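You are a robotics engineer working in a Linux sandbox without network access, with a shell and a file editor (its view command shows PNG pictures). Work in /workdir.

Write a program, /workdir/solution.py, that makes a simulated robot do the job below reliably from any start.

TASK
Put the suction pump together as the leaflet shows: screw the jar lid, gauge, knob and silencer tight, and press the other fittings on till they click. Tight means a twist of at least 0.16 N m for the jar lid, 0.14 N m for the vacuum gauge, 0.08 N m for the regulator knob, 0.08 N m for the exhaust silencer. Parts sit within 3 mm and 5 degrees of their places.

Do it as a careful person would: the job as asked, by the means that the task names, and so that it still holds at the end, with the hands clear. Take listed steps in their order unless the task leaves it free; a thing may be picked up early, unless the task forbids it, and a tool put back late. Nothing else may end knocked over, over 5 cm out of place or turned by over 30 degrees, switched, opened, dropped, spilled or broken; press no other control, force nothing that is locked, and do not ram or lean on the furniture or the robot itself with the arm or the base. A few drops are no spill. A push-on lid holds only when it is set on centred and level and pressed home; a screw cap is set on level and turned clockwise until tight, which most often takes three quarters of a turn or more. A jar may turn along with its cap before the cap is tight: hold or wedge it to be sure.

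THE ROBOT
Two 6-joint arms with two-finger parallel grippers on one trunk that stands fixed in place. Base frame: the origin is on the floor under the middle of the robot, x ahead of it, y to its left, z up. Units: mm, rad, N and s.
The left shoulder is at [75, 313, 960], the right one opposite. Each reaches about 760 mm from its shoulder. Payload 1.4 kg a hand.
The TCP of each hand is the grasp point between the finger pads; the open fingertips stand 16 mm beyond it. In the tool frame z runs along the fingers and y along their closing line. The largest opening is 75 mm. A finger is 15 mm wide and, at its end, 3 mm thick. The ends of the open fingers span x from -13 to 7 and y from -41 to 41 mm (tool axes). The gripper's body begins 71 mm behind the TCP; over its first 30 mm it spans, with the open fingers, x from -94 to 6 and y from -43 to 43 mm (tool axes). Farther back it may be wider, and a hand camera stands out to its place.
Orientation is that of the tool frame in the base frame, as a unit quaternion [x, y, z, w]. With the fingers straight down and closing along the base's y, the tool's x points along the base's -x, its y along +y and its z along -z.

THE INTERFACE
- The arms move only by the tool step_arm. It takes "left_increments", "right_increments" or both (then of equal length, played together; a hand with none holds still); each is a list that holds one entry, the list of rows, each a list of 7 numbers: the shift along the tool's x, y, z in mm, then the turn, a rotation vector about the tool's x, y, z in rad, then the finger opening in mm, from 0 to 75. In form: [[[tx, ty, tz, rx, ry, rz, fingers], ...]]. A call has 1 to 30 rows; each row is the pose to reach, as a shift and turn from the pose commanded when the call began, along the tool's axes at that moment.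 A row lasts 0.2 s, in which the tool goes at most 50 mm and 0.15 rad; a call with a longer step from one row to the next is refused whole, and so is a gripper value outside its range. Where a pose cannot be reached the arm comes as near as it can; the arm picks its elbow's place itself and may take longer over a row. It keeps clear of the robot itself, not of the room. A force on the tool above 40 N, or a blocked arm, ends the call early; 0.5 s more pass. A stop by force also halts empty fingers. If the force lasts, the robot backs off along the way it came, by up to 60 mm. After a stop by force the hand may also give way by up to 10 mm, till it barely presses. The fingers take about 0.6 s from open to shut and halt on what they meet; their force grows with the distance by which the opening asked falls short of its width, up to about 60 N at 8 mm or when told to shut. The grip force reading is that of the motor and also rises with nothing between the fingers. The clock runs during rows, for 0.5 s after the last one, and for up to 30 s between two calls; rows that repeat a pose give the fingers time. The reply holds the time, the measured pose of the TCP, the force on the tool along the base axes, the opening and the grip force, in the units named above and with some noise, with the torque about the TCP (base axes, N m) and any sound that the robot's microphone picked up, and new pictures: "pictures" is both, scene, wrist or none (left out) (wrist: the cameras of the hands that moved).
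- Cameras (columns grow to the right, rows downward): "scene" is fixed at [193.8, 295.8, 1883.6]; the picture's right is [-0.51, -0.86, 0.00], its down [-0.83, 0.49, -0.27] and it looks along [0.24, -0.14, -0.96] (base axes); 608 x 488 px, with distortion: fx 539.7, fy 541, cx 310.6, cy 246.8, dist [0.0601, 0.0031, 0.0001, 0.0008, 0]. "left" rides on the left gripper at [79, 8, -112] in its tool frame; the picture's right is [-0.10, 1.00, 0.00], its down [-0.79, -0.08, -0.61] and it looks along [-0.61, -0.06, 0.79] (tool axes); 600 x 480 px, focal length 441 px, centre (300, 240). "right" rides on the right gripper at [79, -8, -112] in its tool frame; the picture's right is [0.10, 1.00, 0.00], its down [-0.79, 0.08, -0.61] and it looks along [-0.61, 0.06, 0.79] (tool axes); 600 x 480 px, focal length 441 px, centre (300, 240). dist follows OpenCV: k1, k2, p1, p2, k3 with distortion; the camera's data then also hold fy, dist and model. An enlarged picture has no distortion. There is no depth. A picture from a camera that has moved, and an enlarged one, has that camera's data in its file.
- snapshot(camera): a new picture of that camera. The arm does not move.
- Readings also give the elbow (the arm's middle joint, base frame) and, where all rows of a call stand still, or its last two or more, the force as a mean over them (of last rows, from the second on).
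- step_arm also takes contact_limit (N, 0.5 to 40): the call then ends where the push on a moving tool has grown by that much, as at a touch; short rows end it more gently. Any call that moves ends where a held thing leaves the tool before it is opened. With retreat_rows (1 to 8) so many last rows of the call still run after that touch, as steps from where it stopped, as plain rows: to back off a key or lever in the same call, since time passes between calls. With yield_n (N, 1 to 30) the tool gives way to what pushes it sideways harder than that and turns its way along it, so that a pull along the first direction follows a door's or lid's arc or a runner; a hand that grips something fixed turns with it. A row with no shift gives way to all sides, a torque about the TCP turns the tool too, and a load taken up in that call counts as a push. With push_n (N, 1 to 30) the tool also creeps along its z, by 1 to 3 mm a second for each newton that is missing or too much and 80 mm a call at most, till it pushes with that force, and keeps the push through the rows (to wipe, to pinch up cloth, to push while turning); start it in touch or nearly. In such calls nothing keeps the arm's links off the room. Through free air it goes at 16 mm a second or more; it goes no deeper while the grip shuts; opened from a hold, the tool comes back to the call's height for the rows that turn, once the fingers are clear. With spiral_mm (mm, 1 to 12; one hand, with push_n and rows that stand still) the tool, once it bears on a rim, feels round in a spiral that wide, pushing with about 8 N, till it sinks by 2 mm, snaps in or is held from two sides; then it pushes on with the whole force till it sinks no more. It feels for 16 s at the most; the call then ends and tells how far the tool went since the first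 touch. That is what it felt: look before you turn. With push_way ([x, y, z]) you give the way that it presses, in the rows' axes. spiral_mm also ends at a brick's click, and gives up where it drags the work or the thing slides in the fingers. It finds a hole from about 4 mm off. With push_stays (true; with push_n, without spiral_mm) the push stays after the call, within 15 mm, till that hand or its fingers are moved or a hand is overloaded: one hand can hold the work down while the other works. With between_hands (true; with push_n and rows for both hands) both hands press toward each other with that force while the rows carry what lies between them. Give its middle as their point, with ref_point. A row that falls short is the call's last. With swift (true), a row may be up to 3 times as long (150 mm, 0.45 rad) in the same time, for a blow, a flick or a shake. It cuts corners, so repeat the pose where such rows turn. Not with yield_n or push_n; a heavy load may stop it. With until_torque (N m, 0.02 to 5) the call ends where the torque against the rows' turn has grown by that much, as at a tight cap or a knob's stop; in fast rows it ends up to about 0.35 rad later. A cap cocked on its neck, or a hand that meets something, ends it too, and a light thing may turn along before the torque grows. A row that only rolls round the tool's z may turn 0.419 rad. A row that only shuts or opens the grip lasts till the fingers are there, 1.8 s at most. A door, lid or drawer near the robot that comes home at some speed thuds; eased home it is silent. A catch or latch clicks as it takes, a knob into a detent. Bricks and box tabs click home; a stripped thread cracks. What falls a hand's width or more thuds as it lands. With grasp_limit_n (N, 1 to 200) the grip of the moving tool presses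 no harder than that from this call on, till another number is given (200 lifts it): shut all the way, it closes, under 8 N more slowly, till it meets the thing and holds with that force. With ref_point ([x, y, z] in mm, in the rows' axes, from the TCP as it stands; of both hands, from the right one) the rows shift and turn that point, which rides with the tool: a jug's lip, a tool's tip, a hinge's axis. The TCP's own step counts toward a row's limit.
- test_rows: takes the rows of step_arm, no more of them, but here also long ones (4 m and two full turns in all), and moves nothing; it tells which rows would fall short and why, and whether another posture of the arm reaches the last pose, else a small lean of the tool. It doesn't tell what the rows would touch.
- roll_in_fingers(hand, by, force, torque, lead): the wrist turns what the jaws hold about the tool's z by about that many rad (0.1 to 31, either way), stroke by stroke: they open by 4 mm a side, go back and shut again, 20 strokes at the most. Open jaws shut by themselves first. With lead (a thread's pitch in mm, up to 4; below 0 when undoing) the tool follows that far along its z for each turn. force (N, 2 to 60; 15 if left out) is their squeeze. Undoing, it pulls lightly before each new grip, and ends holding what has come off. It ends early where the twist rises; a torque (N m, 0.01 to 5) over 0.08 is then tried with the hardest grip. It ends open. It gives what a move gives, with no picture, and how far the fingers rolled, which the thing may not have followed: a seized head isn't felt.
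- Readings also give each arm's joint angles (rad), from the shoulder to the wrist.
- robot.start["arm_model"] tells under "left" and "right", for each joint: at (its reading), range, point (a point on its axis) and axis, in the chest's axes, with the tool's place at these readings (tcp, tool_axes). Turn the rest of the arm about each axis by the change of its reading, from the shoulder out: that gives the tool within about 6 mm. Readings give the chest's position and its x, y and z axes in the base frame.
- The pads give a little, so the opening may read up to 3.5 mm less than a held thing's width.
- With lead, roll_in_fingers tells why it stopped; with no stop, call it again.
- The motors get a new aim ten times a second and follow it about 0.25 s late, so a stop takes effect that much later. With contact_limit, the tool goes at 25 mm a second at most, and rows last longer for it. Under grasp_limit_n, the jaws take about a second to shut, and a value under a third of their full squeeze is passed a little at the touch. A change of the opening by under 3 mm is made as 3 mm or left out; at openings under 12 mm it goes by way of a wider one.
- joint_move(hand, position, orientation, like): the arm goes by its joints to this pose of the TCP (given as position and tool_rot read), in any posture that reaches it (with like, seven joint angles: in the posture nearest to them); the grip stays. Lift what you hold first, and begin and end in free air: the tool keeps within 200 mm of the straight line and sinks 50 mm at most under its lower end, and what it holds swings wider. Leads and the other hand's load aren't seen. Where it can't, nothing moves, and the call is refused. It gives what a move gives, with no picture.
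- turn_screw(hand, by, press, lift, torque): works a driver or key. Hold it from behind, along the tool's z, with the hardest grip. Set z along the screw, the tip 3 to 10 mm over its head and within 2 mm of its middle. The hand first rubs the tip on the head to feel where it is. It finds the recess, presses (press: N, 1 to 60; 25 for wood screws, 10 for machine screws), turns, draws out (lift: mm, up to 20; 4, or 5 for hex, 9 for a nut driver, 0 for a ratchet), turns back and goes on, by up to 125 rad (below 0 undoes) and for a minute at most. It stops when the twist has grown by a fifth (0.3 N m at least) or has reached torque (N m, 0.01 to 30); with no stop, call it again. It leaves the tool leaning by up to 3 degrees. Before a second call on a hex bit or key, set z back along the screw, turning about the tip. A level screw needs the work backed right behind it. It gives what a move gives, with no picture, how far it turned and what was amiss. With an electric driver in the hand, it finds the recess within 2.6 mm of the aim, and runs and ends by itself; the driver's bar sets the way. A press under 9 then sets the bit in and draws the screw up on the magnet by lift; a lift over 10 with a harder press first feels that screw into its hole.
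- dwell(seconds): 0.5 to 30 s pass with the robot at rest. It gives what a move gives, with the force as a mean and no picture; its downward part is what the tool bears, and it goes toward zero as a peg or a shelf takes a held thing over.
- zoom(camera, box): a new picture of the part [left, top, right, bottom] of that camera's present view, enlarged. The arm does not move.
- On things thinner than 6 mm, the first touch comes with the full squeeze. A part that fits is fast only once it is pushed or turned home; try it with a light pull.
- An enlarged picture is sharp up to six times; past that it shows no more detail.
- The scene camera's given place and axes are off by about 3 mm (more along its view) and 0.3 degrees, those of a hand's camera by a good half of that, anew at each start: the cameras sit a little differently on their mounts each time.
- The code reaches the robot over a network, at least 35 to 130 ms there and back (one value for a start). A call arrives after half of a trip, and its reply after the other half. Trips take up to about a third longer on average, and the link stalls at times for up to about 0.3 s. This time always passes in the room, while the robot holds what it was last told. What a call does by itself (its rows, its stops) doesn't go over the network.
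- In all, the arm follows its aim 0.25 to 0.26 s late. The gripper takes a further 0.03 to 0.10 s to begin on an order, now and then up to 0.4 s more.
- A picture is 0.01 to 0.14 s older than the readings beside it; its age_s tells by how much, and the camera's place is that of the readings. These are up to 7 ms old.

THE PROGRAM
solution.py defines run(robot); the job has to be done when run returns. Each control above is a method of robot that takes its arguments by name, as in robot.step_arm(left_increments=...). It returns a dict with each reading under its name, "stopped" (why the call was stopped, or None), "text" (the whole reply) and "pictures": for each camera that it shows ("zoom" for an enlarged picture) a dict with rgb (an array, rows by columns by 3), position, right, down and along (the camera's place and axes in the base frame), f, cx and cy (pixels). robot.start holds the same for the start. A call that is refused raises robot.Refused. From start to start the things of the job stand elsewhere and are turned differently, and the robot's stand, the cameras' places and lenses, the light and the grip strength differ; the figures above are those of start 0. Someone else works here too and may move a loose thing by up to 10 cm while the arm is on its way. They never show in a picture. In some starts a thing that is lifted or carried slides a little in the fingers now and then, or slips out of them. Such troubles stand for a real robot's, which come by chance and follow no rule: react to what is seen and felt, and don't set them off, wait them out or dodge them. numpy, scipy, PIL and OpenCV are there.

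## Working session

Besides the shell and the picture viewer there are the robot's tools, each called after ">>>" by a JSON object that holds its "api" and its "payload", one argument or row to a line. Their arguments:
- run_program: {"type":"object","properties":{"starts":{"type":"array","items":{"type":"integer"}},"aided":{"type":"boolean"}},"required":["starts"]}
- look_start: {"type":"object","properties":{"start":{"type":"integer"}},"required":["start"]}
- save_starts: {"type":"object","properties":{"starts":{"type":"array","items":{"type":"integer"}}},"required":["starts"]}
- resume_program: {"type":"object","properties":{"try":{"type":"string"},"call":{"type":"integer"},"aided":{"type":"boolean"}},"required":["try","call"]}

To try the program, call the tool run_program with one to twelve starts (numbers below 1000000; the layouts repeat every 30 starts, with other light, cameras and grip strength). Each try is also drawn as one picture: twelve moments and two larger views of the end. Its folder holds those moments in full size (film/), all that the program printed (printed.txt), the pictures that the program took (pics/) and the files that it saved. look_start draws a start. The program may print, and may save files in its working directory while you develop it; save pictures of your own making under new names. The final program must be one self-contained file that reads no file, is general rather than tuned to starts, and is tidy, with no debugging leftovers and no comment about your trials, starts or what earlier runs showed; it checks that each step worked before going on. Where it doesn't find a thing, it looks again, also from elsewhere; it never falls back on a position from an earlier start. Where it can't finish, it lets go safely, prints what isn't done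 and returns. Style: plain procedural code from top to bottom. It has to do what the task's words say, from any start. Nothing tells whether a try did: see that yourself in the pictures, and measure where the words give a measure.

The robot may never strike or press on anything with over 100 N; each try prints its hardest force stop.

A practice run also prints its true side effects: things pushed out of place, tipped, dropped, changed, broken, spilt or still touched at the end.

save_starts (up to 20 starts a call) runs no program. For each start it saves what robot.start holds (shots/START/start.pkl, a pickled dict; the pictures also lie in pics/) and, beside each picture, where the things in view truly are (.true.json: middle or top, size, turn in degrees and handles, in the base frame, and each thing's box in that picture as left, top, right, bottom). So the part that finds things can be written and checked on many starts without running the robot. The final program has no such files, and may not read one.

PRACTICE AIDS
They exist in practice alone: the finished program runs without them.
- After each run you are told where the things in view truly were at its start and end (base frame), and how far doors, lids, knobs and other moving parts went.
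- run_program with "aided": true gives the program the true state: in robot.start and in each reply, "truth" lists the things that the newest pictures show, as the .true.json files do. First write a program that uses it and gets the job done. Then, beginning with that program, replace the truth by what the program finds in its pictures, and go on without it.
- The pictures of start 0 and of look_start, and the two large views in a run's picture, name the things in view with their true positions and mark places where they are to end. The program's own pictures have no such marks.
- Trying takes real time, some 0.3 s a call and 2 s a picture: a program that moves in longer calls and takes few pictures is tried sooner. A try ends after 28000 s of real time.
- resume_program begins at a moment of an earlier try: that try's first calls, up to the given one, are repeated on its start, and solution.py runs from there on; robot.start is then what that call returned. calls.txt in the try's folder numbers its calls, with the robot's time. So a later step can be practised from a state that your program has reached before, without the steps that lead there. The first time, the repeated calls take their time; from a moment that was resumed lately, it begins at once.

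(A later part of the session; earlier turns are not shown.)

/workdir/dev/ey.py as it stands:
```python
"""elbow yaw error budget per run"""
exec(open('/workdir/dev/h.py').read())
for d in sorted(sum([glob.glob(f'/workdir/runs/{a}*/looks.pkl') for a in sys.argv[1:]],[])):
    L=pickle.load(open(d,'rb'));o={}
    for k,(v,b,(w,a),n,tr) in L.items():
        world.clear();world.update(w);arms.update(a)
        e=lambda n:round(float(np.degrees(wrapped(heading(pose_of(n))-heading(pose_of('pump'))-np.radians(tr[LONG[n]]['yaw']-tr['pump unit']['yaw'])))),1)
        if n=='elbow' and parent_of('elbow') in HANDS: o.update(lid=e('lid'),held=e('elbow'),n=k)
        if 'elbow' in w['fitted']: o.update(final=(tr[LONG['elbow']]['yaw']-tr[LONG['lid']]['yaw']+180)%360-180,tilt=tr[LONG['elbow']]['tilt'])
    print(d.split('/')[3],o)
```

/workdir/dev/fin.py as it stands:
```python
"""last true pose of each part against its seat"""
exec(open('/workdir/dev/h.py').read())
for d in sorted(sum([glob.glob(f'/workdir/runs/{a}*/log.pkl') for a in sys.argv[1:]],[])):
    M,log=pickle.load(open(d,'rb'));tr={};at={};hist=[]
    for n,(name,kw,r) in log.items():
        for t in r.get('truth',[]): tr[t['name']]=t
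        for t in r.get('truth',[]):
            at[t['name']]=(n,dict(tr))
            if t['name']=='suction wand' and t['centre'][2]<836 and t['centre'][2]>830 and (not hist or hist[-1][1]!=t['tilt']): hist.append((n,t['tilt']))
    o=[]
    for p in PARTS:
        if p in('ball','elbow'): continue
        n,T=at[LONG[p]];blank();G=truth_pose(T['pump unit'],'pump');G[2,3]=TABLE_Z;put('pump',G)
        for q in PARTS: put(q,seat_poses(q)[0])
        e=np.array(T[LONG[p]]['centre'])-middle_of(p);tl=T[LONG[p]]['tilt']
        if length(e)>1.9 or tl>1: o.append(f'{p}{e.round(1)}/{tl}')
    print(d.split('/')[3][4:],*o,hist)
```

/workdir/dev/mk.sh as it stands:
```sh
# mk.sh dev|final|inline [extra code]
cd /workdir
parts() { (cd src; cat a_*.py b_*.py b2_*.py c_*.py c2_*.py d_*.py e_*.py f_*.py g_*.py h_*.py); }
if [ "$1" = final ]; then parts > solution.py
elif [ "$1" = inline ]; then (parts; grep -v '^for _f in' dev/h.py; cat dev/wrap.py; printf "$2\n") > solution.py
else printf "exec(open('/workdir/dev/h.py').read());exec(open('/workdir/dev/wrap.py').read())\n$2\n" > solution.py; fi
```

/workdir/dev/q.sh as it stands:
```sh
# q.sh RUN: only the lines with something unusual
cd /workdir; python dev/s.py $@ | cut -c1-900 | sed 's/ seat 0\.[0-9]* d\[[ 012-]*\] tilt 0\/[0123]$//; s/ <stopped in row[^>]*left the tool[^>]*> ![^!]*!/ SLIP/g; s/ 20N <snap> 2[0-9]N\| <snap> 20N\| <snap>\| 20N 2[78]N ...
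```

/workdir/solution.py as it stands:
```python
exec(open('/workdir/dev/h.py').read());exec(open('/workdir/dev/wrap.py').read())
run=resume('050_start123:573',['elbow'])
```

```bash
cd /workdir && export OMP_NUM_THREADS=1 OPENBLAS_NUM_THREADS=1; python dev/fin.py 047 048 049 050; python dev/ey.py 049; sed -n 1,110p src/f_plan.py
```

```text
start70 [(629, 5), (662, 0)]
start71 [(537, 1), (539, 0)]
start72 wand[ 0.4 -2.5 -0.3]/2 [(581, 0), (584, 1), (585, 2)]
start73 [(542, 0)]
start74 wand[-0.3  0.6 -0.3]/2 [(539, 0), (540, 2)]
start75 gasket[ 1.  -1.5 -0.8]/0 [(589, 0)]
start76 [(544, 1), (545, 0)]
start77 gasket[ 1.3 -1.3 -0.8]/0 wand[ 0.  -1.2 -0.3]/2 [(549, 1), (550, 2), (551, 4), (584, 2)]
start78 gasket[ 1.  -1.5 -0.8]/0 [(588, 1), (589, 0)]
start79 [(551, 0)]
start90 gasket[-1.8  0.3 -0.8]/0 [(548, 0)]
start91 wand[-1.7 -0.6 -0.3]/3 [(584, 3)]
start92 [(560, 0), (561, 1), (632, 0)]
start93 wand[ 1.3 -0.9 -0.3]/2 [(660, 2)]
start94 wand[ 0.1  1.9 -0.3]/1 [(630, 0), (632, 1)]
start95 pipe[-1.6  1.1  0.6]/1 [(741, 1), (822, 0)]
start96 wand[-0.4 -1.8 -0.3]/2 [(555, 3), (626, 0), (627, 1), (651, 2)]
start97 [(562, 0)]
start98 [(496, 1), (518, 0)]
start99 [(706, 0)]
start100 [(577, 0)]
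start101 [(530, 1), (531, 0)]
start102 [(593, 0)]
start103 [(541, 0), (543, 1), (544, 0)]
start104 [(555, 0)]
start105 [(528, 0)]
start106 [(588, 5), (618, 1), (619, 0)]
start107 [(549, 1), (551, 3), (582, 0)]
start108 [(557, 0), (559, 1), (578, 0)]
start109 wand[ 1.   1.5 -0.3]/3 [(540, 1), (541, 3)]
start103 [(636, 0)]
start122 [(535, 1), (536, 0)]
start123 [(808, 1), (810, 0)]
start124 holster[ 0.1  1.9 -0.8]/0 [(628, 0)]
start125 [(677, 0)]
start127 [(542, 1), (543, 0)]
start133 wand[ 1.6  1.2 -0.3]/3 [(613, 3)]
start139 [(630, 1), (631, 3), (661, 0)]
049_start100 {'lid': -1.0, 'held': 0.3, 'n': 443, 'final': -1.0, 'tilt': 0}
049_start101 {'lid': 1.5, 'held': 0.2, 'n': 405, 'final': 2.0, 'tilt': 1}
049_start102 {'lid': 0.8, 'held': 0.7, 'n': 469, 'final': 0.0, 'tilt': 0}
049_start103 {'lid': 0.5, 'held': -1.7, 'n': 434, 'final': 2.0, 'tilt': 0}
049_start104 {'lid': -0.4, 'held': -0.4, 'n': 425, 'final': -1.0, 'tilt': 2}
049_start105 {'lid': 1.8, 'held': 2.1, 'n': 411, 'final': 1.0, 'tilt': 0}
049_start106 {'lid': -1.3, 'held': -0.3, 'n': 469, 'final': -1.0, 'tilt': 0}
049_start107 {'lid': 1.6, 'held': -0.3, 'n': 440, 'final': 3.0, 'tilt': 0}
049_start108 {'lid': -0.4, 'held': -0.1, 'n': 451, 'final': 0.0, 'tilt': 0}
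049_start109 {'lid': -0.6, 'held': 0.4, 'n': 436, 'final': -1.0, 'tilt': 0}

# ---------------------------------------------------------------- how each part is held and where it goes

ANY, SQUARE, ACROSS = tuple(range(24)), (0, 6, 12, 18), (0, 12)
STEP = np.pi / 12
SHALLOWER = 3
# The ways of changing the grasp on a part, best first, with how often it passes from hand to hand.
CHANGES = {"hand over": 1, "set down": 0, "hand over twice": 2, "hand over thrice": 3}
LEANS = np.radians((-150, -130, -110, -90, -70, -50, -33, -22, -11, 0,
                    10, 20, 30, 40, 48, 55, 63, 75, 90, 110, 130, 150, 180))


def hold(at, width, sides=ANY, cost=0.0, slack=26):
    """A place for the pads by which a part can be fitted, with the azimuths (in steps) that suit it."""
    return {"frame": pose(None, at), "width": width, "sides": list(sides), "cost": cost, "final": True, "slack": slack}


def spare(at, width, sides=ANY, cost=0.0, rolled=False):
    """A hold that is only good for moving a part; rolled, the fingers close along its axis."""
    return {**hold(at, width, sides, cost), "frame": pose(rot_x(rolled * np.pi / 2), at), "final": False}


def job(way, on, at, entry, rest, holds, squeeze=30, stands=True):
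    """How a part is fitted, on what and where, and how far above that it first touches and comes to rest."""
    return {"way": way, "on": on, "at": np.array(at, float), "entry": entry, "rest": rest, "holds": holds,
            "squeeze": squeeze, "stands": stands}


JOBS = {
    "pump": job("tow", None, (0, 0, 0), 0, 0,
                [spare(np.add(at, 11 * UP), width, cost=4.5 - width / 4.5) for at, width in
                 ((HANDLE_SOCKETS[0], 18.4), (HANDLE_SOCKETS[1], 18.4), (FILTER_PORT, 21.4), (GAUGE_STUD, 12.2))]
                + [spare(np.add(HOLSTER_SOCKET, 18 * UP), 31.6)], 200),
    "jar": job("set", "pump", POCKET, 35, 0,
               [hold((0, 0, 70), 56, SQUARE), hold((0, 0, 95), 48, cost=1), spare((0, 0, 18), 56, SQUARE)], 25),
    "cage": job("set", "jar", (0, 0, 64), 36, 0,
                [hold((0, 0, 48), 24, slack=12),
                 spare((0, 0, 10), 24), spare((0, 0, 22), 24), spare((0, 0, 36), 48)], 20),
    "ball": job("lay", "cage", (0, 0, 49), 1, 3, [hold((0, 0, 13), 14)], 15),
    "gasket": job("lay", "cage", (0, 0, 38), 10, 7, [hold((0, 0, 5.5), 47)], 5),
    "lid": job("screw", "jar", (0, 0, 89.6), 17.5, 4,
               [hold((0, 0, 15), 58), hold((0, 0, 22), 58, cost=1), spare((0, 0, 6), 58)]),
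    "silencer": job("screw", "pump", SILENCER_STUD, 11.5, 4,
                    [hold((0, 0, 30), 25), hold((0, 0, 21), 25, cost=0.5), hold((0, 0, 37), 25, cost=1.5),
                     spare((0, 0, 4), 22), spare((0, 0, 20), 40, ACROSS, 1.5, rolled=True)]),
    "knob": job("screw", "pump", KNOB_STUD, 11.5, 8,
                [hold((0, 0, 21), 28), hold((0, 0, 26), 28, cost=1.5), spare((0, 0, 3), 19.4), spare((0, 0, 16), 28)]),
    "gauge": job("screw", "pump", GAUGE_STUD, 11.5, 3,
                 [hold((0, 0, 22), 43.6), hold((0, 0, 27), 43.6, cost=1.5),
                  spare((0, 0, 2), 22.8), spare((0, 0, 17), 43.6)]),
    "elbow": job("press", "lid", (0, -20.3, 26.3), 13.5, 8,
                 [hold((0, 0, 17), 14, (5, 6, 7, 17, 18, 19)), hold((0, 0, 23), 14, (5, 6, 7, 17, 18, 19), 1),
                  hold((0, -6.5, 19), 27, ACROSS, 1), spare((0, 0, 2), 14),
                  spare((0, 0, 13), 26, ACROSS, 1, rolled=True), spare((0, -16, 19), 8.5, cost=1, rolled=True)]),
    "filter": job("press", "pump", FILTER_PORT, 12.2, 8,
                  [hold((0, 0, 42.5), 10.8), hold((0, 0, 22), 44, cost=0.3), spare((0, 0, 3), 11.8)], stands=False),
    "holster": job("set", "pump", HOLSTER_SOCKET, 24.7, 0,
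                   [hold((0, 0, 72), 23.6), hold((0, 0, 82), 23.6, cost=0.5),
                    spare((0, 0, 14), 23.6), spare((0, 0, 36), 23.6)]),
    "pipe": job("press", "pump", (-46.3, 0, DECK + 32), 14, 8,
                [hold((27, 0, 41.3), 11.8, ACROSS), spare((-24, 0, 41.3), 11.8, ACROSS), spare((-41.5, 0, 10), 15.4),
                 spare((41.5, 0, 10), 18)]
                + [spare((x, 0, 41.3), 11.8, ACROSS, 0.5, rolled=True) for x in (-24, 24)]),
    "wand": job("set", "holster", (0, 0, 4), 81, 7,
                [hold((0, 0, 109), 14.8), spare((0, 0, 80), 14.8), spare((0, 0, 45), 6.6, cost=1.5)], stands=False),
    "handle": job("press", "pump", (45.15, 59.9, DECK), 15.1, 9,
                  [hold((0, 0, 57), 17.4, ACROSS)] + [spare((x, 0, z), 15.8) for x in (-42, 42) for z in (23, 38)]
                  + [spare((x, 0, 58), 14, ACROSS, 0.5, rolled=True) for x in (-23, 23)], stands=False),
}


def seat_poses(name):
    """The poses, alike by symmetry, in which a part may be put on."""
    base = pose_of(JOBS[name]["on"]) @ pose(None, JOBS[name]["at"])
    period = STEP if JOBS[name]["way"] == "screw" else KINDS[name]["period"] or STEP
    return base @ pose(rot_z(np.arange(0, 6.28, period)))


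def grasps_of(name):
    """Tool poses in a part's frame, by hold, lean and azimuth."""
    R = rot_z(STEP * np.arange(24)) @ rot_y(-LEANS)[:, None] @ DOWN
    return np.array([place["frame"] @ pose(R, -R @ PAD) for place in JOBS[name]["holds"]])


def grasp_on(name):
    """The tool's pose in the frame of the part that it holds."""
    return inverse(world["things"][name]["pose"])


def padded(balls):
    """The balls, with a margin round all but those of the fingers."""
    return balls + np.where(balls[..., 3:] > 12, (0, 0, 0, 4), 0)


def grasp_costs(name):
    """What each grasp costs in itself; infinite where it doesn't suit or the hand would meet the part."""
    grasps = grasps_of(name)
    costs = np.full(grasps.shape[:3], np.inf)
    for k, place in enumerate(JOBS[name]["holds"]):
        balls = carried(grasps[k][:, place["sides"]], padded(hand_balls(place["width"] + 3)))
        costs[k][:, place["sides"]] = np.where(gap_to(balls, name, np.eye(4), 2) > -1, place["cost"], np.inf)
    return costs


def backed(T, distance=40):
    return T @ pose(None, (0, 0, -distance))


def pose_costs(hand, T, width, without, leeway=0):
    """What it costs to have the tool at each pose and to back out of it; infinite where it can't, even with leeway."""
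```

```bash
cd /workdir && cp -r src src_053 && bash dev/mk.sh inline && python -c "import ast;ast.parse(open('solution.py').read())"
```

```text
(no output)
```

>>> {"api": "run_program", "payload": {
  "starts": [153,155,169,160,163,166],
  "aided": true
}}

```text
start 153: the program ran to its end; ended at 1379 s after 660 calls; force stops 0; side effects: none; picture: runs/053_start153/film.png
truly, at the start (base frame, mm): pump unit middle [513.0, 153.0, 799.0], turned -150.0 degrees; collection jar middle [520.0, 437.0, 794.0], turned -99.0 degrees; float cage middle [641.0, 378.0, 764.0], turned 146.0 degrees; float ball middle [441.0, 360.0, 753.0], turned -87.0 degrees; jar gasket middle [436.0, 444.0, 756.0], turned -87.0 degrees; wand holster middle [624.0, 527.0, 783.0], turned 62.0 degrees; suction wand middle [584.0, -230.0, 813.0], turned -87.0 degrees; jar lid middle [426.0, 524.0, 764.0], turned -87.0 degrees; patient elbow middle [343.0, 379.0, 757.0], turned -87.0 degrees; bacteria filter middle [576.0, -104.0, 767.0], turned -139.0 degrees; link pipe middle [390.0, -260.0, 752.0], turned 2.0 degrees; vacuum gauge middle [483.0, -135.0, 759.0], turned -123.0 degrees; regulator knob middle [348.0, -207.0, 758.0], turned 94.0 degrees; exhaust silencer middle [419.0, -73.0, 756.0], turned 55.0 degrees; carrying handle middle [507.0, -228.0, 752.0], turned 166.0 degrees; jar tray middle [441.0, 445.0, 752.0], turned -87.0 degrees
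truly, at the end (base frame, mm): pump unit middle [473.0, 162.0, 799.0], turned -141.0 degrees; collection jar middle [541.0, 217.0, 810.0], turned -51.0 degrees; wand holster middle [593.0, 190.0, 802.0], turned 85.0 degrees; suction wand middle [593.0, 189.0, 833.0], turned -80.0 degrees; jar lid middle [541.0, 217.0, 870.0], turned 65.0 degrees; patient elbow middle [565.0, 206.0, 889.0], turned 66.0 degrees; bacteria filter middle [476.0, 165.0, 867.0], turned -52.0 degrees; link pipe middle [509.0, 190.0, 900.0], turned -141.0 degrees; vacuum gauge middle [367.0, 130.0, 858.0], turned -84.0 degrees; regulator knob middle [412.0, 177.0, 857.0], turned 132.0 degrees; exhaust silencer middle [403.0, 75.0, 863.0], turned 28.0 degrees; carrying handle middle [475.0, 87.0, 877.0], turned 39.0 degrees; jar tray middle [437.0, 457.0, 752.0], turned -85.0 degrees

start 155: the program ran to its end; ended at 1570 s after 775 calls; force stops 0; side effects: none; picture: runs/053_start155/film.png
truly, at the start (base frame, mm): pump unit middle [518.0, 47.0, 799.0], turned 18.0 degrees; collection jar middle [527.0, 337.0, 794.0], turned 34.0 degrees; float cage middle [645.0, 234.0, 764.0], turned 175.0 degrees; float ball middle [439.0, 260.0, 753.0], turned -92.0 degrees; jar gasket middle [443.0, 345.0, 756.0], turned -92.0 degrees; wand holster middle [626.0, 292.0, 783.0], turned -173.0 degrees; suction wand middle [551.0, -322.0, 813.0], turned -86.0 degrees; jar lid middle [441.0, 425.0, 764.0], turned -92.0 degrees; patient elbow middle [344.0, 289.0, 757.0], turned -92.0 degrees; bacteria filter middle [461.0, -268.0, 767.0], turned 162.0 degrees; link pipe middle [304.0, -252.0, 766.0], turned -115.0 degrees; vacuum gauge middle [388.0, -258.0, 759.0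], turned -56.0 degrees; regulator knob middle [483.0, -359.0, 758.0], turned 18.0 degrees; exhaust silencer middle [360.0, -157.0, 757.0], turned -25.0 degrees; carrying handle middle [587.0, -162.0, 775.0], turned -118.0 degrees; jar tray middle [448.0, 345.0, 752.0], turned -92.0 degrees
truly, at the end (base frame, mm): pump unit middle [518.0, 47.0, 799.0], turned 18.0 degrees; collection jar middle [434.0, 20.0, 810.0], turned 18.0 degrees; wand holster middle [395.0, 64.0, 802.0], turned 131.0 degrees; suction wand middle [395.0, 64.0, 833.0], turned -39.0 degrees; bacteria filter middle [513.0, 46.0, 867.0], turned -135.0 degrees; link pipe middle [474.0, 33.0, 900.0], turned 18.0 degrees; vacuum gauge middle [628.0, 39.0, 858.0], turned -24.0 degrees; regulator knob middle [569.0, 12.0, 857.0], turned 66.0 degrees; exhaust silencer middle [613.0, 104.0, 863.0], turned 85.0 degrees; carrying handle middle [542.0, 118.0, 877.0], turned 18.0 degrees; jar tray middle [447.0, 345.0, 752.0], turned -92.0 degrees; fittings tray middle [449.0, -243.0, 762.0], turned -86.0 degrees

start 169: the program ran to its end; ended at 1288 s after 609 calls; force stops 0; side effects: none; picture: runs/053_start169/film.png
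truly, at the start (base frame, mm): pump unit middle [445.0, 160.0, 799.0], turned -83.0 degrees; collection jar middle [486.0, 523.0, 794.0], turned 106.0 degrees; float cage middle [602.0, 365.0, 764.0], turned 37.0 degrees; float ball middle [384.0, 365.0, 753.0], turned -90.0 degrees; jar gasket middle [383.0, 450.0, 756.0], turned -90.0 degrees; wand holster middle [589.0, 489.0, 783.0], turned 105.0 degrees; suction wand middle [480.0, -253.0, 813.0], turned -97.0 degrees; jar lid middle [378.0, 530.0, 764.0], turned -90.0 degrees; patient elbow middle [287.0, 390.0, 757.0], turned -90.0 degrees; bacteria filter middle [445.0, -66.0, 767.0], turned -6.0 degrees; link pipe middle [302.0, -132.0, 752.0], turned 123.0 degrees; vacuum gauge middle [283.0, -231.0, 759.0], turned 162.0 degrees; regulator knob middle [382.0, -267.0, 758.0], turned -157.0 degrees; exhaust silencer middle [490.0, -215.0, 756.0], turned 43.0 degrees; carrying handle middle [496.0, -124.0, 777.0], turned -97.0 degrees; fittings tray middle [391.0, -156.0, 762.0], turned -97.0 degrees
truly, at the end (base frame, mm): pump unit middle [445.0, 160.0, 799.0], turned -83.0 degrees; collection jar middle [434.0, 247.0, 810.0], turned 97.0 degrees; wand holster middle [485.0, 278.0, 802.0], turned 6.0 degrees; suction wand middle [485.0, 277.0, 833.0], turned -62.0 degrees; jar lid middle [434.0, 247.0, 870.0], turned 50.0 degrees; bacteria filter middle [444.0, 165.0, 867.0], turned 15.0 degrees; link pipe middle [439.0, 206.0, 900.0], turned -83.0 degrees; vacuum gauge middle [415.0, 54.0, 858.0], turned 138.0 degrees; regulator knob middle [399.0, 116.0, 857.0], turned -105.0 degrees; carrying handle middle [510.0, 122.0, 877.0], turned -83.0 degrees; jar tray middle [387.0, 449.0, 752.0], turned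 -90.0 degrees

start 160: the program ran to its end; ended at 1485 s after 699 calls; force stops 0; side effects: none; picture: runs/053_start160/film.png
truly, at the start (base frame, mm): pump unit middle [507.0, 21.0, 799.0], turned -164.0 degrees; collection jar middle [521.0, 344.0, 794.0], turned -158.0 degrees; float cage middle [637.0, 393.0, 764.0], turned -87.0 degrees; float ball middle [435.0, 231.0, 753.0], turned -91.0 degrees; jar gasket middle [437.0, 316.0, 756.0], turned -91.0 degrees; wand holster middle [700.0, 325.0, 783.0], turned 39.0 degrees; suction wand middle [553.0, -335.0, 813.0], turned -90.0 degrees; jar lid middle [433.0, 396.0, 764.0], turned -91.0 degrees; patient elbow middle [339.0, 258.0, 757.0], turned -91.0 degrees; bacteria filter middle [411.0, -368.0, 767.0], turned 149.0 degrees; link pipe middle [378.0, -251.0, 752.0], turned 48.0 degrees; vacuum gauge middle [490.0, -305.0, 759.0], turned -96.0 degrees; regulator knob middle [510.0, -230.0, 758.0], turned 105.0 degrees; exhaust silencer middle [391.0, -159.0, 756.0], turned 62.0 degrees; carrying handle middle [553.0, -205.0, 777.0], turned -90.0 degrees; fittings tray middle [453.0, -250.0, 762.0], turned -90.0 degrees
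truly, at the end (base frame, mm): pump unit middle [468.0, -11.0, 799.0], turned -171.0 degrees; collection jar middle [555.0, 3.0, 810.0], turned -172.0 degrees; float cage middle [554.0, 3.0, 848.0], turned -139.0 degrees; wand holster middle [587.0, -47.0, 802.0], turned 94.0 degrees; suction wand middle [586.0, -47.0, 833.0], turned -52.0 degrees; jar lid middle [555.0, 3.0, 870.0], turned 22.0 degrees; patient elbow middle [564.0, -22.0, 889.0], turned 22.0 degrees; bacteria filter middle [473.0, -10.0, 867.0], turned -156.0 degrees; link pipe middle [513.0, -4.0, 900.0], turned -171.0 degrees; vacuum gauge middle [360.0, 15.0, 858.0], turned -100.0 degrees; regulator knob middle [422.0, 33.0, 857.0], turned 146.0 degrees; exhaust silencer middle [365.0, -52.0, 863.0], turned 145.0 degrees; carrying handle middle [433.0, -77.0, 877.0], turned -171.0 degrees; jar tray middle [442.0, 316.0, 752.0], turned -91.0 degrees; fittings tray middle [452.0, -250.0, 762.0], turned -90.0 degrees

start 163: the program ran to its end; ended at 1256 s after 593 calls; force stops 0; side effects: none; picture: runs/053_start163/film.png
truly, at the start (base frame, mm): pump unit middle [415.0, 39.0, 799.0], turned 152.0 degrees; collection jar middle [451.0, 351.0, 794.0], turned -160.0 degrees; float cage middle [464.0, 436.0, 768.0], turned -77.0 degrees; float ball middle [355.0, 256.0, 753.0], turned -93.0 degrees; jar gasket middle [359.0, 341.0, 756.0], turned -93.0 degrees; wand holster middle [557.0, 339.0, 783.0], turned 34.0 degrees; suction wand middle [463.0, -347.0, 813.0], turned -87.0 degrees; jar lid middle [358.0, 422.0, 764.0], turned -93.0 degrees; patient elbow middle [260.0, 286.0, 757.0], turned -93.0 degrees; bacteria filter middle [394.0, -186.0, 767.0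], turned 164.0 degrees; link pipe middle [340.0, -313.0, 752.0], turned 97.0 degrees; vacuum gauge middle [253.0, -362.0, 759.0], turned -147.0 degrees; regulator knob middle [414.0, -340.0, 758.0], turned 130.0 degrees; exhaust silencer middle [293.0, -220.0, 757.0], turned 135.0 degrees; carrying handle middle [500.0, -192.0, 775.0], turned -124.0 degrees; fittings tray middle [359.0, -267.0, 762.0], turned -87.0 degrees
truly, at the end (base frame, mm): pump unit middle [415.0, 39.0, 799.0], turned 152.0 degrees; collection jar middle [493.0, -1.0, 810.0], turned 152.0 degrees; float cage middle [492.0, 0.0, 848.0], turned -124.0 degrees; wand holster middle [489.0, -61.0, 802.0], turned 55.0 degrees; suction wand middle [489.0, -61.0, 833.0], turned -57.0 degrees; jar lid middle [493.0, -1.0, 870.0], turned 34.0 degrees; patient elbow middle [507.0, -23.0, 889.0], turned 33.0 degrees; bacteria filter middle [419.0, 37.0, 867.0], turned -162.0 degrees; link pipe middle [456.0, 18.0, 900.0], turned 152.0 degrees; vacuum gauge middle [344.0, 124.0, 858.0], turned -39.0 degrees; exhaust silencer middle [308.0, 68.0, 863.0], turned 92.0 degrees; carrying handle middle [347.0, 7.0, 877.0], turned 152.0 degrees; jar tray middle [364.0, 341.0, 752.0], turned -93.0 degrees; fittings tray middle [359.0, -267.0, 762.0], turned -87.0 degrees

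start 166: the program ran to its end; ended at 1406 s after 682 calls; force stops 0; side effects: none; picture: runs/053_start166/film.png
truly, at the start (base frame, mm): pump unit middle [435.0, 71.0, 799.0], turned 18.0 degrees; collection jar middle [535.0, 432.0, 794.0], turned 123.0 degrees; float cage middle [642.0, 317.0, 764.0], turned -3.0 degrees; float ball middle [422.0, 286.0, 753.0], turned -94.0 degrees; jar gasket middle [428.0, 371.0, 756.0], turned -94.0 degrees; wand holster middle [628.0, 501.0, 783.0], turned 179.0 degrees; suction wand middle [529.0, -296.0, 813.0], turned -95.0 degrees; jar lid middle [428.0, 451.0, 764.0], turned -94.0 degrees; patient elbow middle [328.0, 317.0, 757.0], turned -94.0 degrees; bacteria filter middle [463.0, -147.0, 767.0], turned 153.0 degrees; link pipe middle [421.0, -298.0, 752.0], turned -177.0 degrees; vacuum gauge middle [316.0, -304.0, 759.0], turned -11.0 degrees; regulator knob middle [401.0, -161.0, 758.0], turned 153.0 degrees; exhaust silencer middle [490.0, -215.0, 756.0], turned 163.0 degrees; carrying handle middle [539.0, -167.0, 777.0], turned -95.0 degrees; jar tray middle [433.0, 371.0, 752.0], turned -94.0 degrees
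truly, at the end (base frame, mm): pump unit middle [435.0, 71.0, 799.0], turned 18.0 degrees; collection jar middle [351.0, 44.0, 810.0], turned 108.0 degrees; wand holster middle [311.0, 89.0, 802.0], turned 107.0 degrees; suction wand middle [312.0, 89.0, 833.0], turned -48.0 degrees; jar lid middle [351.0, 44.0, 870.0], turned 16.0 degrees; patient elbow middle [358.0, 19.0, 889.0], turned 14.0 degrees; bacteria filter middle [430.0, 70.0, 867.0], turned -171.0 degrees; link pipe middle [391.0, 57.0, 900.0], turned 17.0 degrees; vacuum gauge middle [545.0, 62.0, 858.0], turned 66.0 degrees; regulator knob middle [486.0, 35.0, 857.0], turned 173.0 degrees; exhaust silencer middle [530.0, 127.0, 863.0], turned 63.0 degrees; carrying handle middle [459.0, 142.0, 877.0], turned -162.0 degrees; jar tray middle [432.0, 369.0, 752.0], turned -94.0 degrees; fittings tray middle [443.0, -195.0, 762.0], turned -94.0 degrees
```

```bash
cd /workdir && export OMP_NUM_THREADS=1 OPENBLAS_NUM_THREADS=1; bash dev/q.sh 053; python dev/fin.py 053; python dev/ey.py 053
```

```text
## 053_start153 166 #81 survey [] [] <towed left 2 [486. 169. 802.] [492.0, 182.0, 799.0]> <towed right 2 [471. 152. 802.] [473.0, 162.0, 799.0]>
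331s #162 ball: l0/0 !it has shifted! l0/0 L#169 in0
363s #181 gasket: l0/20 !it has shifted! l0/20 L#189 in3
409s #206 lid: l0/20 !it has shifted! l0/20 L#214 in8 st:l/30/135 T545 T548
968s #445 elbow: l0/10(set down) !it has shifted! l0/0(set down) L#460 l0/30 L#471 in8
1227s #585 wand: r0/90 !it has shifted! r0/90 R#597 in1
The pump is assembled.
1379 #660 end; real 1786 in calls 1492
## 053_start155 166 #80 survey [] []
1249s #630 pipe: r2/0(set down) R#637 r0/30 !the pipe doesn't show where it was! {True 4 d[ 2 -1 -1] tilt 98/97 [390, -245, 752] 97} r3/-90(hand over) R#659 L#672 in2
The pump is assembled.
1570 #775 end; real 2114 in calls 1805
## 053_start160 170 #80 survey [] [] <towed right 1 [458.   6. 802.] [467.0, -11.0, 799.0]>
297s #151 jar: l0/40 !the jar doesn't show where it was! {True 4 d[ 0 -1 1] tilt 1/0 [538, 394, 794] 0} l0/40 L#168 in0
1324s #613 wand: r0/-50 R#622 in5 seat 0.64 NO d[0 0 0] tilt 0/4 !it isn't on its seat! SEARCH#641 {True 4 d[ 0 -1 0] tilt 4/4 [587, -47, 833] 4} r0/48 R#655 in2
The pump is assembled.
1485 #699 end; real 1849 in calls 1532
## 053_start163 167 #80 survey [] []
789s #355 gauge: r0/20 <right hand out of reach, approached as far as the arm can: r> R#364 in4 st:l/0/180 T720 T721
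The pump is assembled.
1256 #593 end; real 1601 in calls 1343
## 053_start166 165 #80 survey [] []
165s #80 jar: l0/20 !the jar doesn't show where it was! {True 4 d[ 0 -1 1] tilt 90/90 [535, 393, 772] 90} l2/90(hand over) L#95 R#103 in1
1179s #559 wand: r0/20 !it has shifted! r0/20 !it has shifted! r0/20 !it has shifted! r0/20 !it has shifted! r0/20 !it has shifted! r0/20 !it has shifted! r0/20 !it has shifted! r0/20 !it has shifted! r0/20 !it has shifted! r0/20 !it has shifted! r0/20 !it has shifted! r0/20 !it has shifted! r0/20 !it has shifted! r0/20 !it has shifted! r0/20 !it has shifted! r0/20 !it has shifted! r0/20 !it has shifted! r0/20 !it has shifted! r0/20 !it has shifted! r0/20 !it has shifted! r0/20 !it has shifted! r0/20 !it has shifted! r0/20 !it has shifted! r0/20 !it has shifted!
1241s #608 handle: r0/0(hand over twice) !it has shifted! r2/0(hand over twice) R#616 L#625 R#638 in4
The pump is assembled.
1406 #682 end; real 1850 in calls 1527
## 053_start169 166 #80 survey [] []
403s #208 silencer: l3/90(hand over) l3/90(hand over) !it has shifted! l3/90(hand over) l3/90(hand over) !something is in the hand's way! l3/90(hand over) l3/90(hand over) !it has shifted! r3/-70(hand over) r3/-70(hand over) !it has shifted! r3/-70(hand over) r3/-70(hand over) !something is in the hand's way! r3/-70(hand over) r3/-70(hand over) R#236 L#244 in3 st:l/20/135 T729 T738
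1114s #517 wand: l0/63 !it has shifted! l0/55 L#528 in3
1167s #549 handle: r2/55(hand over) R#555 !the fingers closed to 0 mm, which isn't its width! R#566 !the fingers closed to 0 mm, which isn't its width! R#578 L#588 in7
The pump is assembled.
1288 #609 end; real 1743 in calls 1455
start153 [(606, 1), (610, 0)]
start155 [(709, 0)]
start160 [(632, 4), (654, 2), (666, 1)]
start163 cage[-0.5  2.2 -0.3]/0 gasket[0.5 2.2 0.2]/1 wand[ 0.6  0.2 -0.3]/3 [(562, 3)]
start166 [(671, 1), (672, 0)]
start169 [(538, 1), (540, 0)]
053_start153 {'lid': -0.4, 'held': -0.2, 'n': 475, 'final': 1.0, 'tilt': 0}
053_start155 {'lid': -0.4, 'held': -0.4, 'n': 566, 'final': 0.0, 'tilt': 0}
053_start160 {'lid': -0.2, 'held': -0.2, 'n': 499, 'final': 0.0, 'tilt': 0}
053_start163 {'lid': -1.5, 'held': -1.1, 'n': 441, 'final': -1.0, 'tilt': 0}
053_start166 {'lid': -2.0, 'held': 0.0, 'n': 460, 'final': -2.0, 'tilt': 0}
053_start169 {'lid': -0.3, 'held': -0.9, 'n': 428, 'final': 0.0, 'tilt': 0}
```

```bash
cd /workdir && awk '/== wand/{f=1} f' runs/053_start166/o.txt | cut -c1-160 | head -40; echo ...; awk '/== wand/{f=1} f' runs/053_start166/o.txt | cut -c1-160 | tail -22; sed -n 1,140p src/c_vision.py
```

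```text
1179 #559 == wand None
1179 #559 grasp right 0 20 0 None
1187 #562 look r pump 0.00/0 d[-8 -8  2] tilt 0/0 e3
wand: it has shifted
1187 #562 == wand None
1187 #562 grasp right 0 20 0 None
1190 #564 look r pump 0.00/0 d[6 1 2] tilt 0/0 e6
wand: it has shifted
1190 #564 == wand None
1190 #564 grasp right 0 20 0 None
1192 #566 look r pump 0.00/0 d[-5 -1  1] tilt 0/0 e2
wand: it has shifted
1192 #566 == wand None
1192 #566 grasp right 0 20 0 None
1194 #568 look r pump 0.00/0 d[7 0 2] tilt 0/0 e6
wand: it has shifted
1194 #568 == wand None
1194 #568 grasp right 0 20 0 None
1197 #570 look r pump 0.00/0 d[-4  0  1] tilt 0/0 e2
wand: it has shifted
1197 #570 == wand None
1197 #570 grasp right 0 20 0 None
1199 #572 look r pump 0.00/0 d[7 2 1] tilt 0/0 e5
wand: it has shifted
1199 #572 == wand None
1199 #572 grasp right 0 20 0 None
1201 #574 look r pump 0.00/0 d[-3  0  1] tilt 0/0 e2
wand: it has shifted
1201 #574 == wand None
1201 #574 grasp right 0 20 0 None
1204 #576 look r pump 0.00/0 d[6 1 1] tilt 0/0 e5
wand: it has shifted
1204 #576 == wand None
1204 #576 grasp right 0 20 0 None
1206 #578 look r pump 0.00/0 d[-4  0  1] tilt 0/0 e2
wand: it has shifted
1206 #578 == wand None
1206 #578 grasp right 0 20 0 None
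1208 #580 look r pump 0.00/0 d[7 1 1] tilt 0/0 e5
wand: it has shifted
...
1337 #652 TEXT heard: snap
1337 #652 bear 20 [-7.2 -2.4 -9.3] 1.7deg F [ 2.  2. 17.]
1339 #653 bear 0 [-3.  -0.9 -1.3] 0.5deg F [-1. -4.  0.]
1342 #655 == handle pump
1342 #656 look r pump 0.45/35 d[ 0  0 -1] tilt 0/0 e5
   seat handle 0.57  d[ 0  0 -1] tilt 0/0
1342 #656 == wand None
1342 #656 grasp right 0 20 0 None
1348 #658 look r pump 0.00/0 d[-3 -3  0] tilt 0/0 e6
1350 #659 trim [ 0.2 -0.8  1.4] -> [ 0.2 -0.8  1.4] 0.1deg 0
1352 #660 took 14.0 0.46/159 d[-1  0  0] tilt 0/0
1354 #661 lifted 48 45
1354 #661 == wand right
1360 #663 look r pump 0.57/115 held 0.40/153 d[ 1 -1  0] tilt 0/0 e2
1363 #665 look r pump 0.58/124 held 0.36/164 d[1 0 0] tilt 0/1 e2
1367 #667 trim [1.4 1.7 2.2] -> [-0.1 -0.2 -2.8] 0.6deg 2
1373 #669 lead_in True [ 1.2 -0.9  4.5] F [-0. -0.  2.]
1374 #670 trim [-1.2  0.9 -2.5] -> [ 0.2  0.1 -2.6] 0.3deg 1
1377 #672 == wand holster
   seat wand 0.63  d[ 0 -1  0] tilt 0/0
The pump is assembled.
1406 #682 end; real 1850 in calls 1527

# ---------------------------------------------------------------- what is known about the scene

world = {}
arms = {}

# Each arm's calibration: its joints' offsets, play and sag, the camera's place on the hand, the arm's on the trunk.
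OFFSET, PLAY, SAG, MOUNT, ROOT = (slice(6 * k, 6 * k + 6) for k in range(5))
CALIBRATION_SPREAD = np.array([0.006, 0.015, 0.02, 0.06, 0.04, 0.06,
                               0.002, 0.002, 0.002, 0.002, 0.002, 0.002,
                               1e-6, 0.003, 0.004, 0.012, 0.012, 0.003,
                               2.5, 2.5, 2.5, 0.003, 0.003, 0.003,
                               12, 6, 4, 0.005, 0.012, 1e-6])
JOINT_SPREAD = np.array([0.003, 0.002, 0.002, 0.003, 0.003, 0.004])


def root_error(hand):
    root = pose(None, shoulder(hand))
    return nudged(root, arms[hand]["calibration"][ROOT]) @ inverse(root)


def mount(hand):
    return nudged(CAMERA_MOUNT[hand], arms[hand]["calibration"][MOUNT])


def weight_levers(hand, q):
    """The lever of the gripper's weight about each joint, in metres."""
    T, hinges, axes = chain(hand, q)
    return -np.cross(axes, hinges[5] + 60 * T[:3, 2] - hinges)[:, 2] / 1000


def joint_error(state):
    """True less read joint angles, for an arm as it stands or as it stood for a picture."""
    calibration = arms[state["hand"]]["calibration"]
    return calibration[OFFSET] + calibration[PLAY] * state["lag"] + calibration[SAG] * state["levers"] + state["error"]


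def tool_pose(state):
    return root_error(state["hand"]) @ forward(state["hand"], state["q"] + joint_error(state))


def camera_pose(state):
    return tool_pose(state) @ mount(state["hand"])


def put(name, T, parent=None):
    """Notes a thing's pose in the base frame, or in the frame of the hand or thing that carries it."""
    world["things"][name] = {"pose": T, "parent": parent}


def parent_of(name):
    return world["things"][name]["parent"] if name in world["things"] else None


def pose_of(name, view=None):
    if name is None:
        return np.eye(4)
    if name in HANDS:
        return tool_pose(view if view is not None and view["hand"] == name else arms[name])
    return pose_of(parent_of(name), view) @ world["things"][name]["pose"]


def middle_of(name):
    return apply(pose_of(name), SHAPES[name]["middle"])


def pass_to(name, parent):
    put(name, inverse(pose_of(parent)) @ pose_of(name), parent)


def floor_height(points):
    """The height of the table, tray floor or pump under each point."""
    height = np.full(np.shape(points)[:-1], TABLE_Z)
    for name, k in (("jar tray", 0), ("jar tray", 3), ("fittings tray", 0), ("pump", 0), ("pump", 1)):
        if name in world["things"]:
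            box = SHAPES[name]["bulk"][k]
            over = (np.abs(apply(inverse(pose_of(name)), points) - box[:3])[..., :2] < box[3:5]).all(-1)
            height = np.where(over, TABLE_Z + box[2] + box[5], height)
    return height


# ---------------------------------------------------------------- pictures and outlines


def colour_features(rgb):
    logs = np.log(rgb + 12)
    return np.stack([logs[..., 0] - logs[..., 1], logs[..., 2] - logs[..., 1], logs.mean(-1)], -1)


def likeness(features, colour, slack):
    """How well balanced pixel colours suit a colour class, from 0 to 1."""
    model = COLOURS[colour].astype(np.float32)
    return 1 / (1 + (((features - model[..., :3]) ** 2 / (model[..., 3:] ** 2 + slack ** 2)).sum(-1) / 9) ** 2)


def project(view, points):
    return points[..., :2] / np.maximum(points[..., 2:], 1) * view["f"] + view["c"]


def pixels_of(view, points):
    """Where points of the base frame show in a view."""
    return project(view, apply(inverse(camera_pose(view)), points))


def sample(layer, uv, outside=0):
    """Values of a picture-sized layer at the nearest pixels."""
    u, v = np.rint(uv[..., 0]).astype(int), np.rint(uv[..., 1]).astype(int)
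    rows, columns = layer.shape[:2]
    inside = (u >= 3) & (v >= 3) & (u < columns - 3) & (v < rows - 3)
    return np.where(inside, layer[np.clip(v, 0, rows - 1), np.clip(u, 0, columns - 1)], outside)


def make_view(hand, picture):
    arm = arms[hand]
    view = {key: np.copy(arm[key]) for key in ("q", "lag", "levers")}
    view.update(hand=hand, error=np.zeros(6), f=picture["f"], c=np.array([picture["cx"], picture["cy"]]) - 0.5,
                fingers=hand_shape(max(arm["opening"], 0)),
                image=cv2.GaussianBlur(picture["rgb"].astype(np.float32), (0, 0), 0.7) * arm["gain"])
    hidden = np.zeros(view["image"].shape[:2], np.uint8)
    for quad in project(view, apply(inverse(mount(hand)), view["fingers"]["quads"])):
        cv2.fillPoly(hidden, [np.rint(quad).astype(np.int32)], 1)
    view["clear"] = cv2.dilate(hidden, np.ones((9, 9), np.uint8)) == 0
    return view


def copies(views):
    """The views again, for a fit that is to leave their cameras' places as they are."""
    return [{**view, "error": view["error"].copy()} for view in views]


def balance_colours(hand, views):
    """Scales a camera's colours so that the lit table reads as a neutral 100."""
    grid = np.stack(np.meshgrid(np.arange(320, 720, 8), np.arange(-500, 600, 8), [TABLE_Z]), -1).reshape(-1, 3)
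    pixels = []
    for view in views:
        uv = pixels_of(view, grid)
        u, v = np.rint(uv[sample(view["clear"], uv, False)]).astype(int).T
        pixels.append(view["image"][v, u])
    pixels = np.concatenate(pixels)
    features = colour_features(pixels)
```

```bash
cd /workdir && export OMP_NUM_THREADS=1 OPENBLAS_NUM_THREADS=1; cat dev/lk.py | head -40; python dev/lk.py 053_start166 566 568; sed -n 140,330p src/c_vision.py
```

```text
"""lk.py RUN i j k: draw looks (call numbers); suffix c = crop round the current part"""
exec(open('/workdir/dev/h.py').read())
D=glob.glob(f'/workdir/runs/{sys.argv[1]}*')[0];L=pickle.load(open(D+'/looks.pkl','rb'));ims=[]
ids=sys.argv[2:]
for i in ids:
    v,b,(w,a),n,tr=L[int(i.rstrip('cr'))];world.clear();world.update(w);arms.update(a);v=fat(v,D)
    ims.append(crop(v,n,400,list(w['things']),1.8) if i[-1]=='c' else crop(v,n,400,[],1.8) if i[-1]=='r' else drawn(v,scale=1 if len(ids)<3 else 0.7))
if os.path.exists('/workdir/v/a.png'): os.remove('/workdir/v/a.png')
show(grid(ims,3))
    features = colour_features(pixels)
    kept = (np.abs(features[:, :2]).max(1) < 0.28) & (features[:, 2] > np.percentile(features[:, 2], 40))
    for reach in (0.1, 0.06, 0.04):
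        kept &= np.linalg.norm(features[:, :2] - np.median(features[kept, :2], 0), axis=1) < reach
    gain = (100 / np.percentile(pixels[kept], 60, axis=0)).astype(np.float32)
    arms[hand]["gain"] = arms[hand]["gain"] * gain
    for view in views:
        view["image"] *= gain


def solids_in(view, without=()):
    """The known things as (shape, pose) in a view's camera frame."""
    to_camera = inverse(camera_pose(view))
    solids = [(SHAPES[name], to_camera @ pose_of(name, view)) for name in world["things"] if name not in without]
    other = OTHER[view["hand"]]
    return solids + ([(hand_shape(arms[other]["opening"]), to_camera @ pose_of(other))] if held_by(other) else [])


def cast(solids, rays):
    """Depth, colour class and surface normal of what each ray meets first; near ties go to the first solid."""
    depth, colour, normal = np.full(len(rays), 1e9), np.full(len(rays), BARE), np.zeros((len(rays), 3))
    directions = unit(rays)
    for number, (solid, T) in enumerate(solids):
        near = np.flatnonzero(np.linalg.norm(np.cross(directions, apply(T, solid["middle"])), axis=1) < solid["radius"])
        if not len(near):
            continue
        quads, normals = apply(T, solid["quads"]), solid["normals"] @ T[:3, :3].T
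        planes = (normals * quads[:, 0]).sum(1)
        for first, last in solid["groups"]:
            corners, chosen = quads[first:last].reshape(-1, 3), near
            if corners[:, 2].min() > 5:
                flat = corners[:, :2] / corners[:, 2:]
                chosen = near[((rays[near, :2] >= flat.min(0)) & (rays[near, :2] <= flat.max(0))).all(1)]
            if not len(chosen):
                continue
            faces = first + np.flatnonzero(planes[first:last] < 0)
            sides = np.cross(quads[faces], np.roll(quads[faces], -1, 1))
            within = rays[chosen] @ sides[:, 0].T <= 1e-9
            for k in (1, 2, 3):
                within &= rays[chosen] @ sides[:, k].T <= 1e-9
            ray, face = np.nonzero(within)
            ray, face = chosen[ray], faces[face]
            reach = planes[face] / ((normals[face] * rays[ray]).sum(1) - 1e-12) + 2.5 * (number > 0)
            order = np.argsort(-reach)
            order = order[(reach[order] > 5) & (reach[order] < depth[ray[order]])]
            ray, face = ray[order], face[order]
            depth[ray], colour[ray], normal[ray] = reach[order], solid["colour"][face], normals[face]
    return depth, colour, normal


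def outline(view, solid, T, others, spacing=3.0, masked=True):
    """Points on the visible edges of a shape at pose T in the camera frame, with the colours on their two sides."""
    facing = ((inverse(T)[:3, 3] - solid["quads"][:, 0]) * solid["normals"]).sum(1) > 0
    first, second = facing[solid["faces"]].T
    a, b = apply(T, solid["a"]), apply(T, solid["b"])
    edge = np.flatnonzero(((first != second) | (first & second & solid["sharp"])) & (a[:, 2] > 20) & (b[:, 2] > 20))
    along = project(view, b[edge]) - project(view, a[edge])
    spans = np.minimum(np.linalg.norm(along, axis=1), 1500) + 1e-9
    ends = np.cumsum(spans)
    marks = np.arange(spacing / 2, spans.sum() - 1e-6, spacing)
    k = np.searchsorted(ends, marks)
    edge, share = edge[k], 1 - (ends[k] - marks) / spans[k]
    points = a[edge] + (b[edge] - a[edge]) * share[:, None]
    line = {"edge": edge, "share": share, "points": points, "uv": project(view, points),
            "out": unit(along[k, ::-1] * (-1, 1)) * np.where(first[edge], 1, -1)[:, None],
            "face": np.where(first[edge], solid["faces"][edge, 0], solid["faces"][edge, 1])}
    kept = sample(view["clear"] | (not masked), line["uv"], False)
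    line = {key: value[kept] for key, value in line.items()}
    rays = line["points"] / line["points"][:, 2:]
    rays[:, :2] += line["out"] * 1e-5
    depth, line["outer"], normal = cast([(solid, T)] + others, rays)
    line["inner"] = solid["colour"][line["face"]]
    up = camera_pose(view)[2, :3]
    slope = np.where(depth < 1e9, normal @ up, 1) - solid["normals"][line["face"]] @ T[:3, :3].T @ up
    kept = (depth > line["points"][:, 2] - 0.5) & ((line["inner"] != line["outer"]) | (np.abs(slope) > 0.5))
    return {key: value[kept] for key, value in line.items()}


def edge_candidates(view, line, reach):
    """Offsets of picture edges across each outline point, weighted by contrast and by the colours beside them."""
    steps = np.arange(-reach - 3, reach + 4)
    profile = 0
    for aside in (-1.3, 0, 1.3):
        uv = (line["uv"] + aside * line["out"][:, ::-1] * (1, -1))[:, None] + line["out"][:, None] * steps[:, None]
        profile = profile + cv2.remap(view["image"], uv.astype(np.float32), None, cv2.INTER_LINEAR,
                                      borderMode=cv2.BORDER_REPLICATE) / 3
    slope = np.linalg.norm(profile[:, 3:-1] - profile[:, 1:-3], axis=2)
    before, here, after = slope[:, :-2], slope[:, 1:-1], slope[:, 2:]
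    peak = (here >= before) & (here > after)
    offsets = steps[3:-3] + np.where(peak, (before - after) / (2 * (before + after - 2 * here) - 1e-9), 0)
    contrast = here / (profile[:, 3:-3].mean(2) + 20)
    features = colour_features(profile)
    inner, outer = (likeness(features, line[side][:, None], 0.025) for side in ("inner", "outer"))
    suits = np.maximum(inner[:, :-6], inner[:, 1:-5]) * (0.3 + 0.7 * np.maximum(outer[:, 5:-1], outer[:, 6:]))
    return offsets, peak * suits * contrast ** 3 / (contrast ** 3 + 0.11 ** 3)


# ---------------------------------------------------------------- fitting shapes to pictures

RESTING = (100, 100, 0.3, 0.004, 0.004, 1.0)
LEANING = (10, 10, 2, 0.04, 0.04, 0.3)
TUMBLED = (10, 10, 10, 0.3, 0.3, 0.5)
STANDING = (30, 30, 0.05, 0.0002, 0.0002, 0.1)
SETTLED = (2.0, 2.0, 0.05, 0.0002, 0.0002, 0.015)
FIXED = (0.01, 0.01, 0.01, 0.0001, 0.0001, 0.0001)
WIDEST = (40, 24, 15, 9, 5, 3, 1.6, 1)
WIDE, MEDIUM, NARROW = WIDEST[1:], WIDEST[3:], WIDEST[5:]
SCATTERED = (16, 1.6, 1)


def leverage(points, pulls, axes, origin):
    """How the edge offsets change with a shift along given axes and a turn about them at an origin."""
    return np.c_[pulls @ axes, np.cross(points - origin, pulls) @ axes]


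def sensitivities(view, name, line, calibrate):
    """For each unknown that moves this outline in this view, how it does so."""
    hand, camera, inside = view["hand"], camera_pose(view), line["points"]
    pulls = np.c_[line["out"], -(line["out"] * inside[:, :2]).sum(1) / inside[:, 2]] * view["f"] / inside[:, 2:]
    points, pulls = apply(camera, inside), pulls @ camera[:3, :3].T
    effects = {}
    while name in world["things"]:
        effects[name] = leverage(points, pulls, pose_of(parent_of(name), view)[:3, :3],
                                 apply(pose_of(name, view), SHAPES[name]["middle"]))
        name = parent_of(name)
    _, hinges, axes = chain(hand, view["q"] + joint_error(view))
    levers = points[:, None] - apply(root_error(hand), hinges)
    joints = -(np.cross(levers, pulls[:, None]) * axes).sum(2) * (name != hand)
    effects[id(view["error"])] = joints
    if calibrate:
        effects[hand] = np.c_[joints, joints * view["lag"], joints * view["levers"],
                              -leverage(points, pulls, tool_pose(view)[:3, :3], camera[:3, 3]),
                              -leverage(points, pulls, np.eye(3), shoulder(hand)) * (name != hand)]
    return effects


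def edge_pulls(block, step, blur):
    """How strongly each picture edge draws the points of an outline, once the unknowns have changed by a step."""
    moved = block["effect"] @ step[block["slot"]]
    return block["weights"] * np.exp(-0.5 * ((block["offsets"] - moved[:, None]) / blur) ** 2)


def improved(blocks, stiffness, present, step, blurs):
    """The step of the unknowns that the edges draw toward, from a first guess."""
    for blur in blurs:
        normal, right = np.diag(stiffness), -stiffness * present
        for block in blocks:
            slot, effect, pulls = block["slot"], block["effect"], edge_pulls(block, step, blur)
            total = pulls.sum(1) + 1e-9
            trust = total / (total + 0.2) / (1 + 0.5 * blur ** 2)
            normal[np.ix_(slot, slot)] += effect.T @ (effect * trust[:, None])
            right[slot] += effect.T @ (trust * (pulls * block["offsets"]).sum(1) / total)
        step = np.linalg.solve(normal, right)
    return step


def best_step(blocks, stiffness, present):
    """Improves the most promising of many random steps, so that a shadow's edge isn't taken for a thing's."""
    steps = 2 * world["random"].normal(size=(3000, len(present))) / np.sqrt(stiffness) - present
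    promise = 0
    for block in blocks:
        response = np.log(0.03 + cv2.GaussianBlur(block["weights"], (17, 1), 2.5))
        width = response.shape[1]
        moved = np.rint(block["effect"] @ steps[:, block["slot"]].T).astype(int) + width // 2
        promise += np.take_along_axis(response, np.clip(moved, 0, width - 1), 1).sum(0)
    promising = steps[np.argsort(-promise)[:120]]
    steps = [improved(blocks, stiffness, present, step, (3, 3, 2, 2, 1.6, 1.6, 1, 1)) for step in promising]
    steps += [improved(blocks, stiffness, present, 0 * present, np.repeat(WIDEST[k:], 4)) for k in (2, 3, 4, 5)]
    merits = [sum(np.log(0.2 + edge_pulls(block, step, 1).max(1)).sum() for block in blocks) for step in steps]
    return steps[np.argmax(merits - 0.4 * (present + steps) ** 2 @ stiffness)]


def fit(views, spreads, blurs=MEDIUM, calibrate=False, steady=False):
    """Moves the named things, each within its spread, and the cameras until outlines and pictures agree.

    Returns for each thing the share of its outline that the pictures bear out, and the number of points in view.
    """
    if not views:
        return {name: (0, 0) for name in spreads}
    priors = {**spreads, **{id(view["error"]): JOINT_SPREAD / (8 if steady else 1) for view in views}}
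    values = {**{name: np.zeros(6) for name in spreads}, **{id(view["error"]): view["error"] for view in views}}
    if calibrate:
        priors.update({hand: CALIBRATION_SPREAD for hand in HANDS})
        values.update({hand: arms[hand]["calibration"] for hand in HANDS})
    ends = np.cumsum([len(spread) for spread in priors.values()])
    slots = {key: np.arange(end - len(priors[key]), end) for key, end in zip(priors, ends)}
    stiffness = 1 / np.concatenate(list(priors.values())) ** 2
    begun = {name: world["things"][name]["pose"] @ pose(None, SHAPES[name]["middle"]) for name in spreads}
    origin = np.concatenate([values[key] for key in priors]) * steady
    for blur in blurs:
        blocks = []
```

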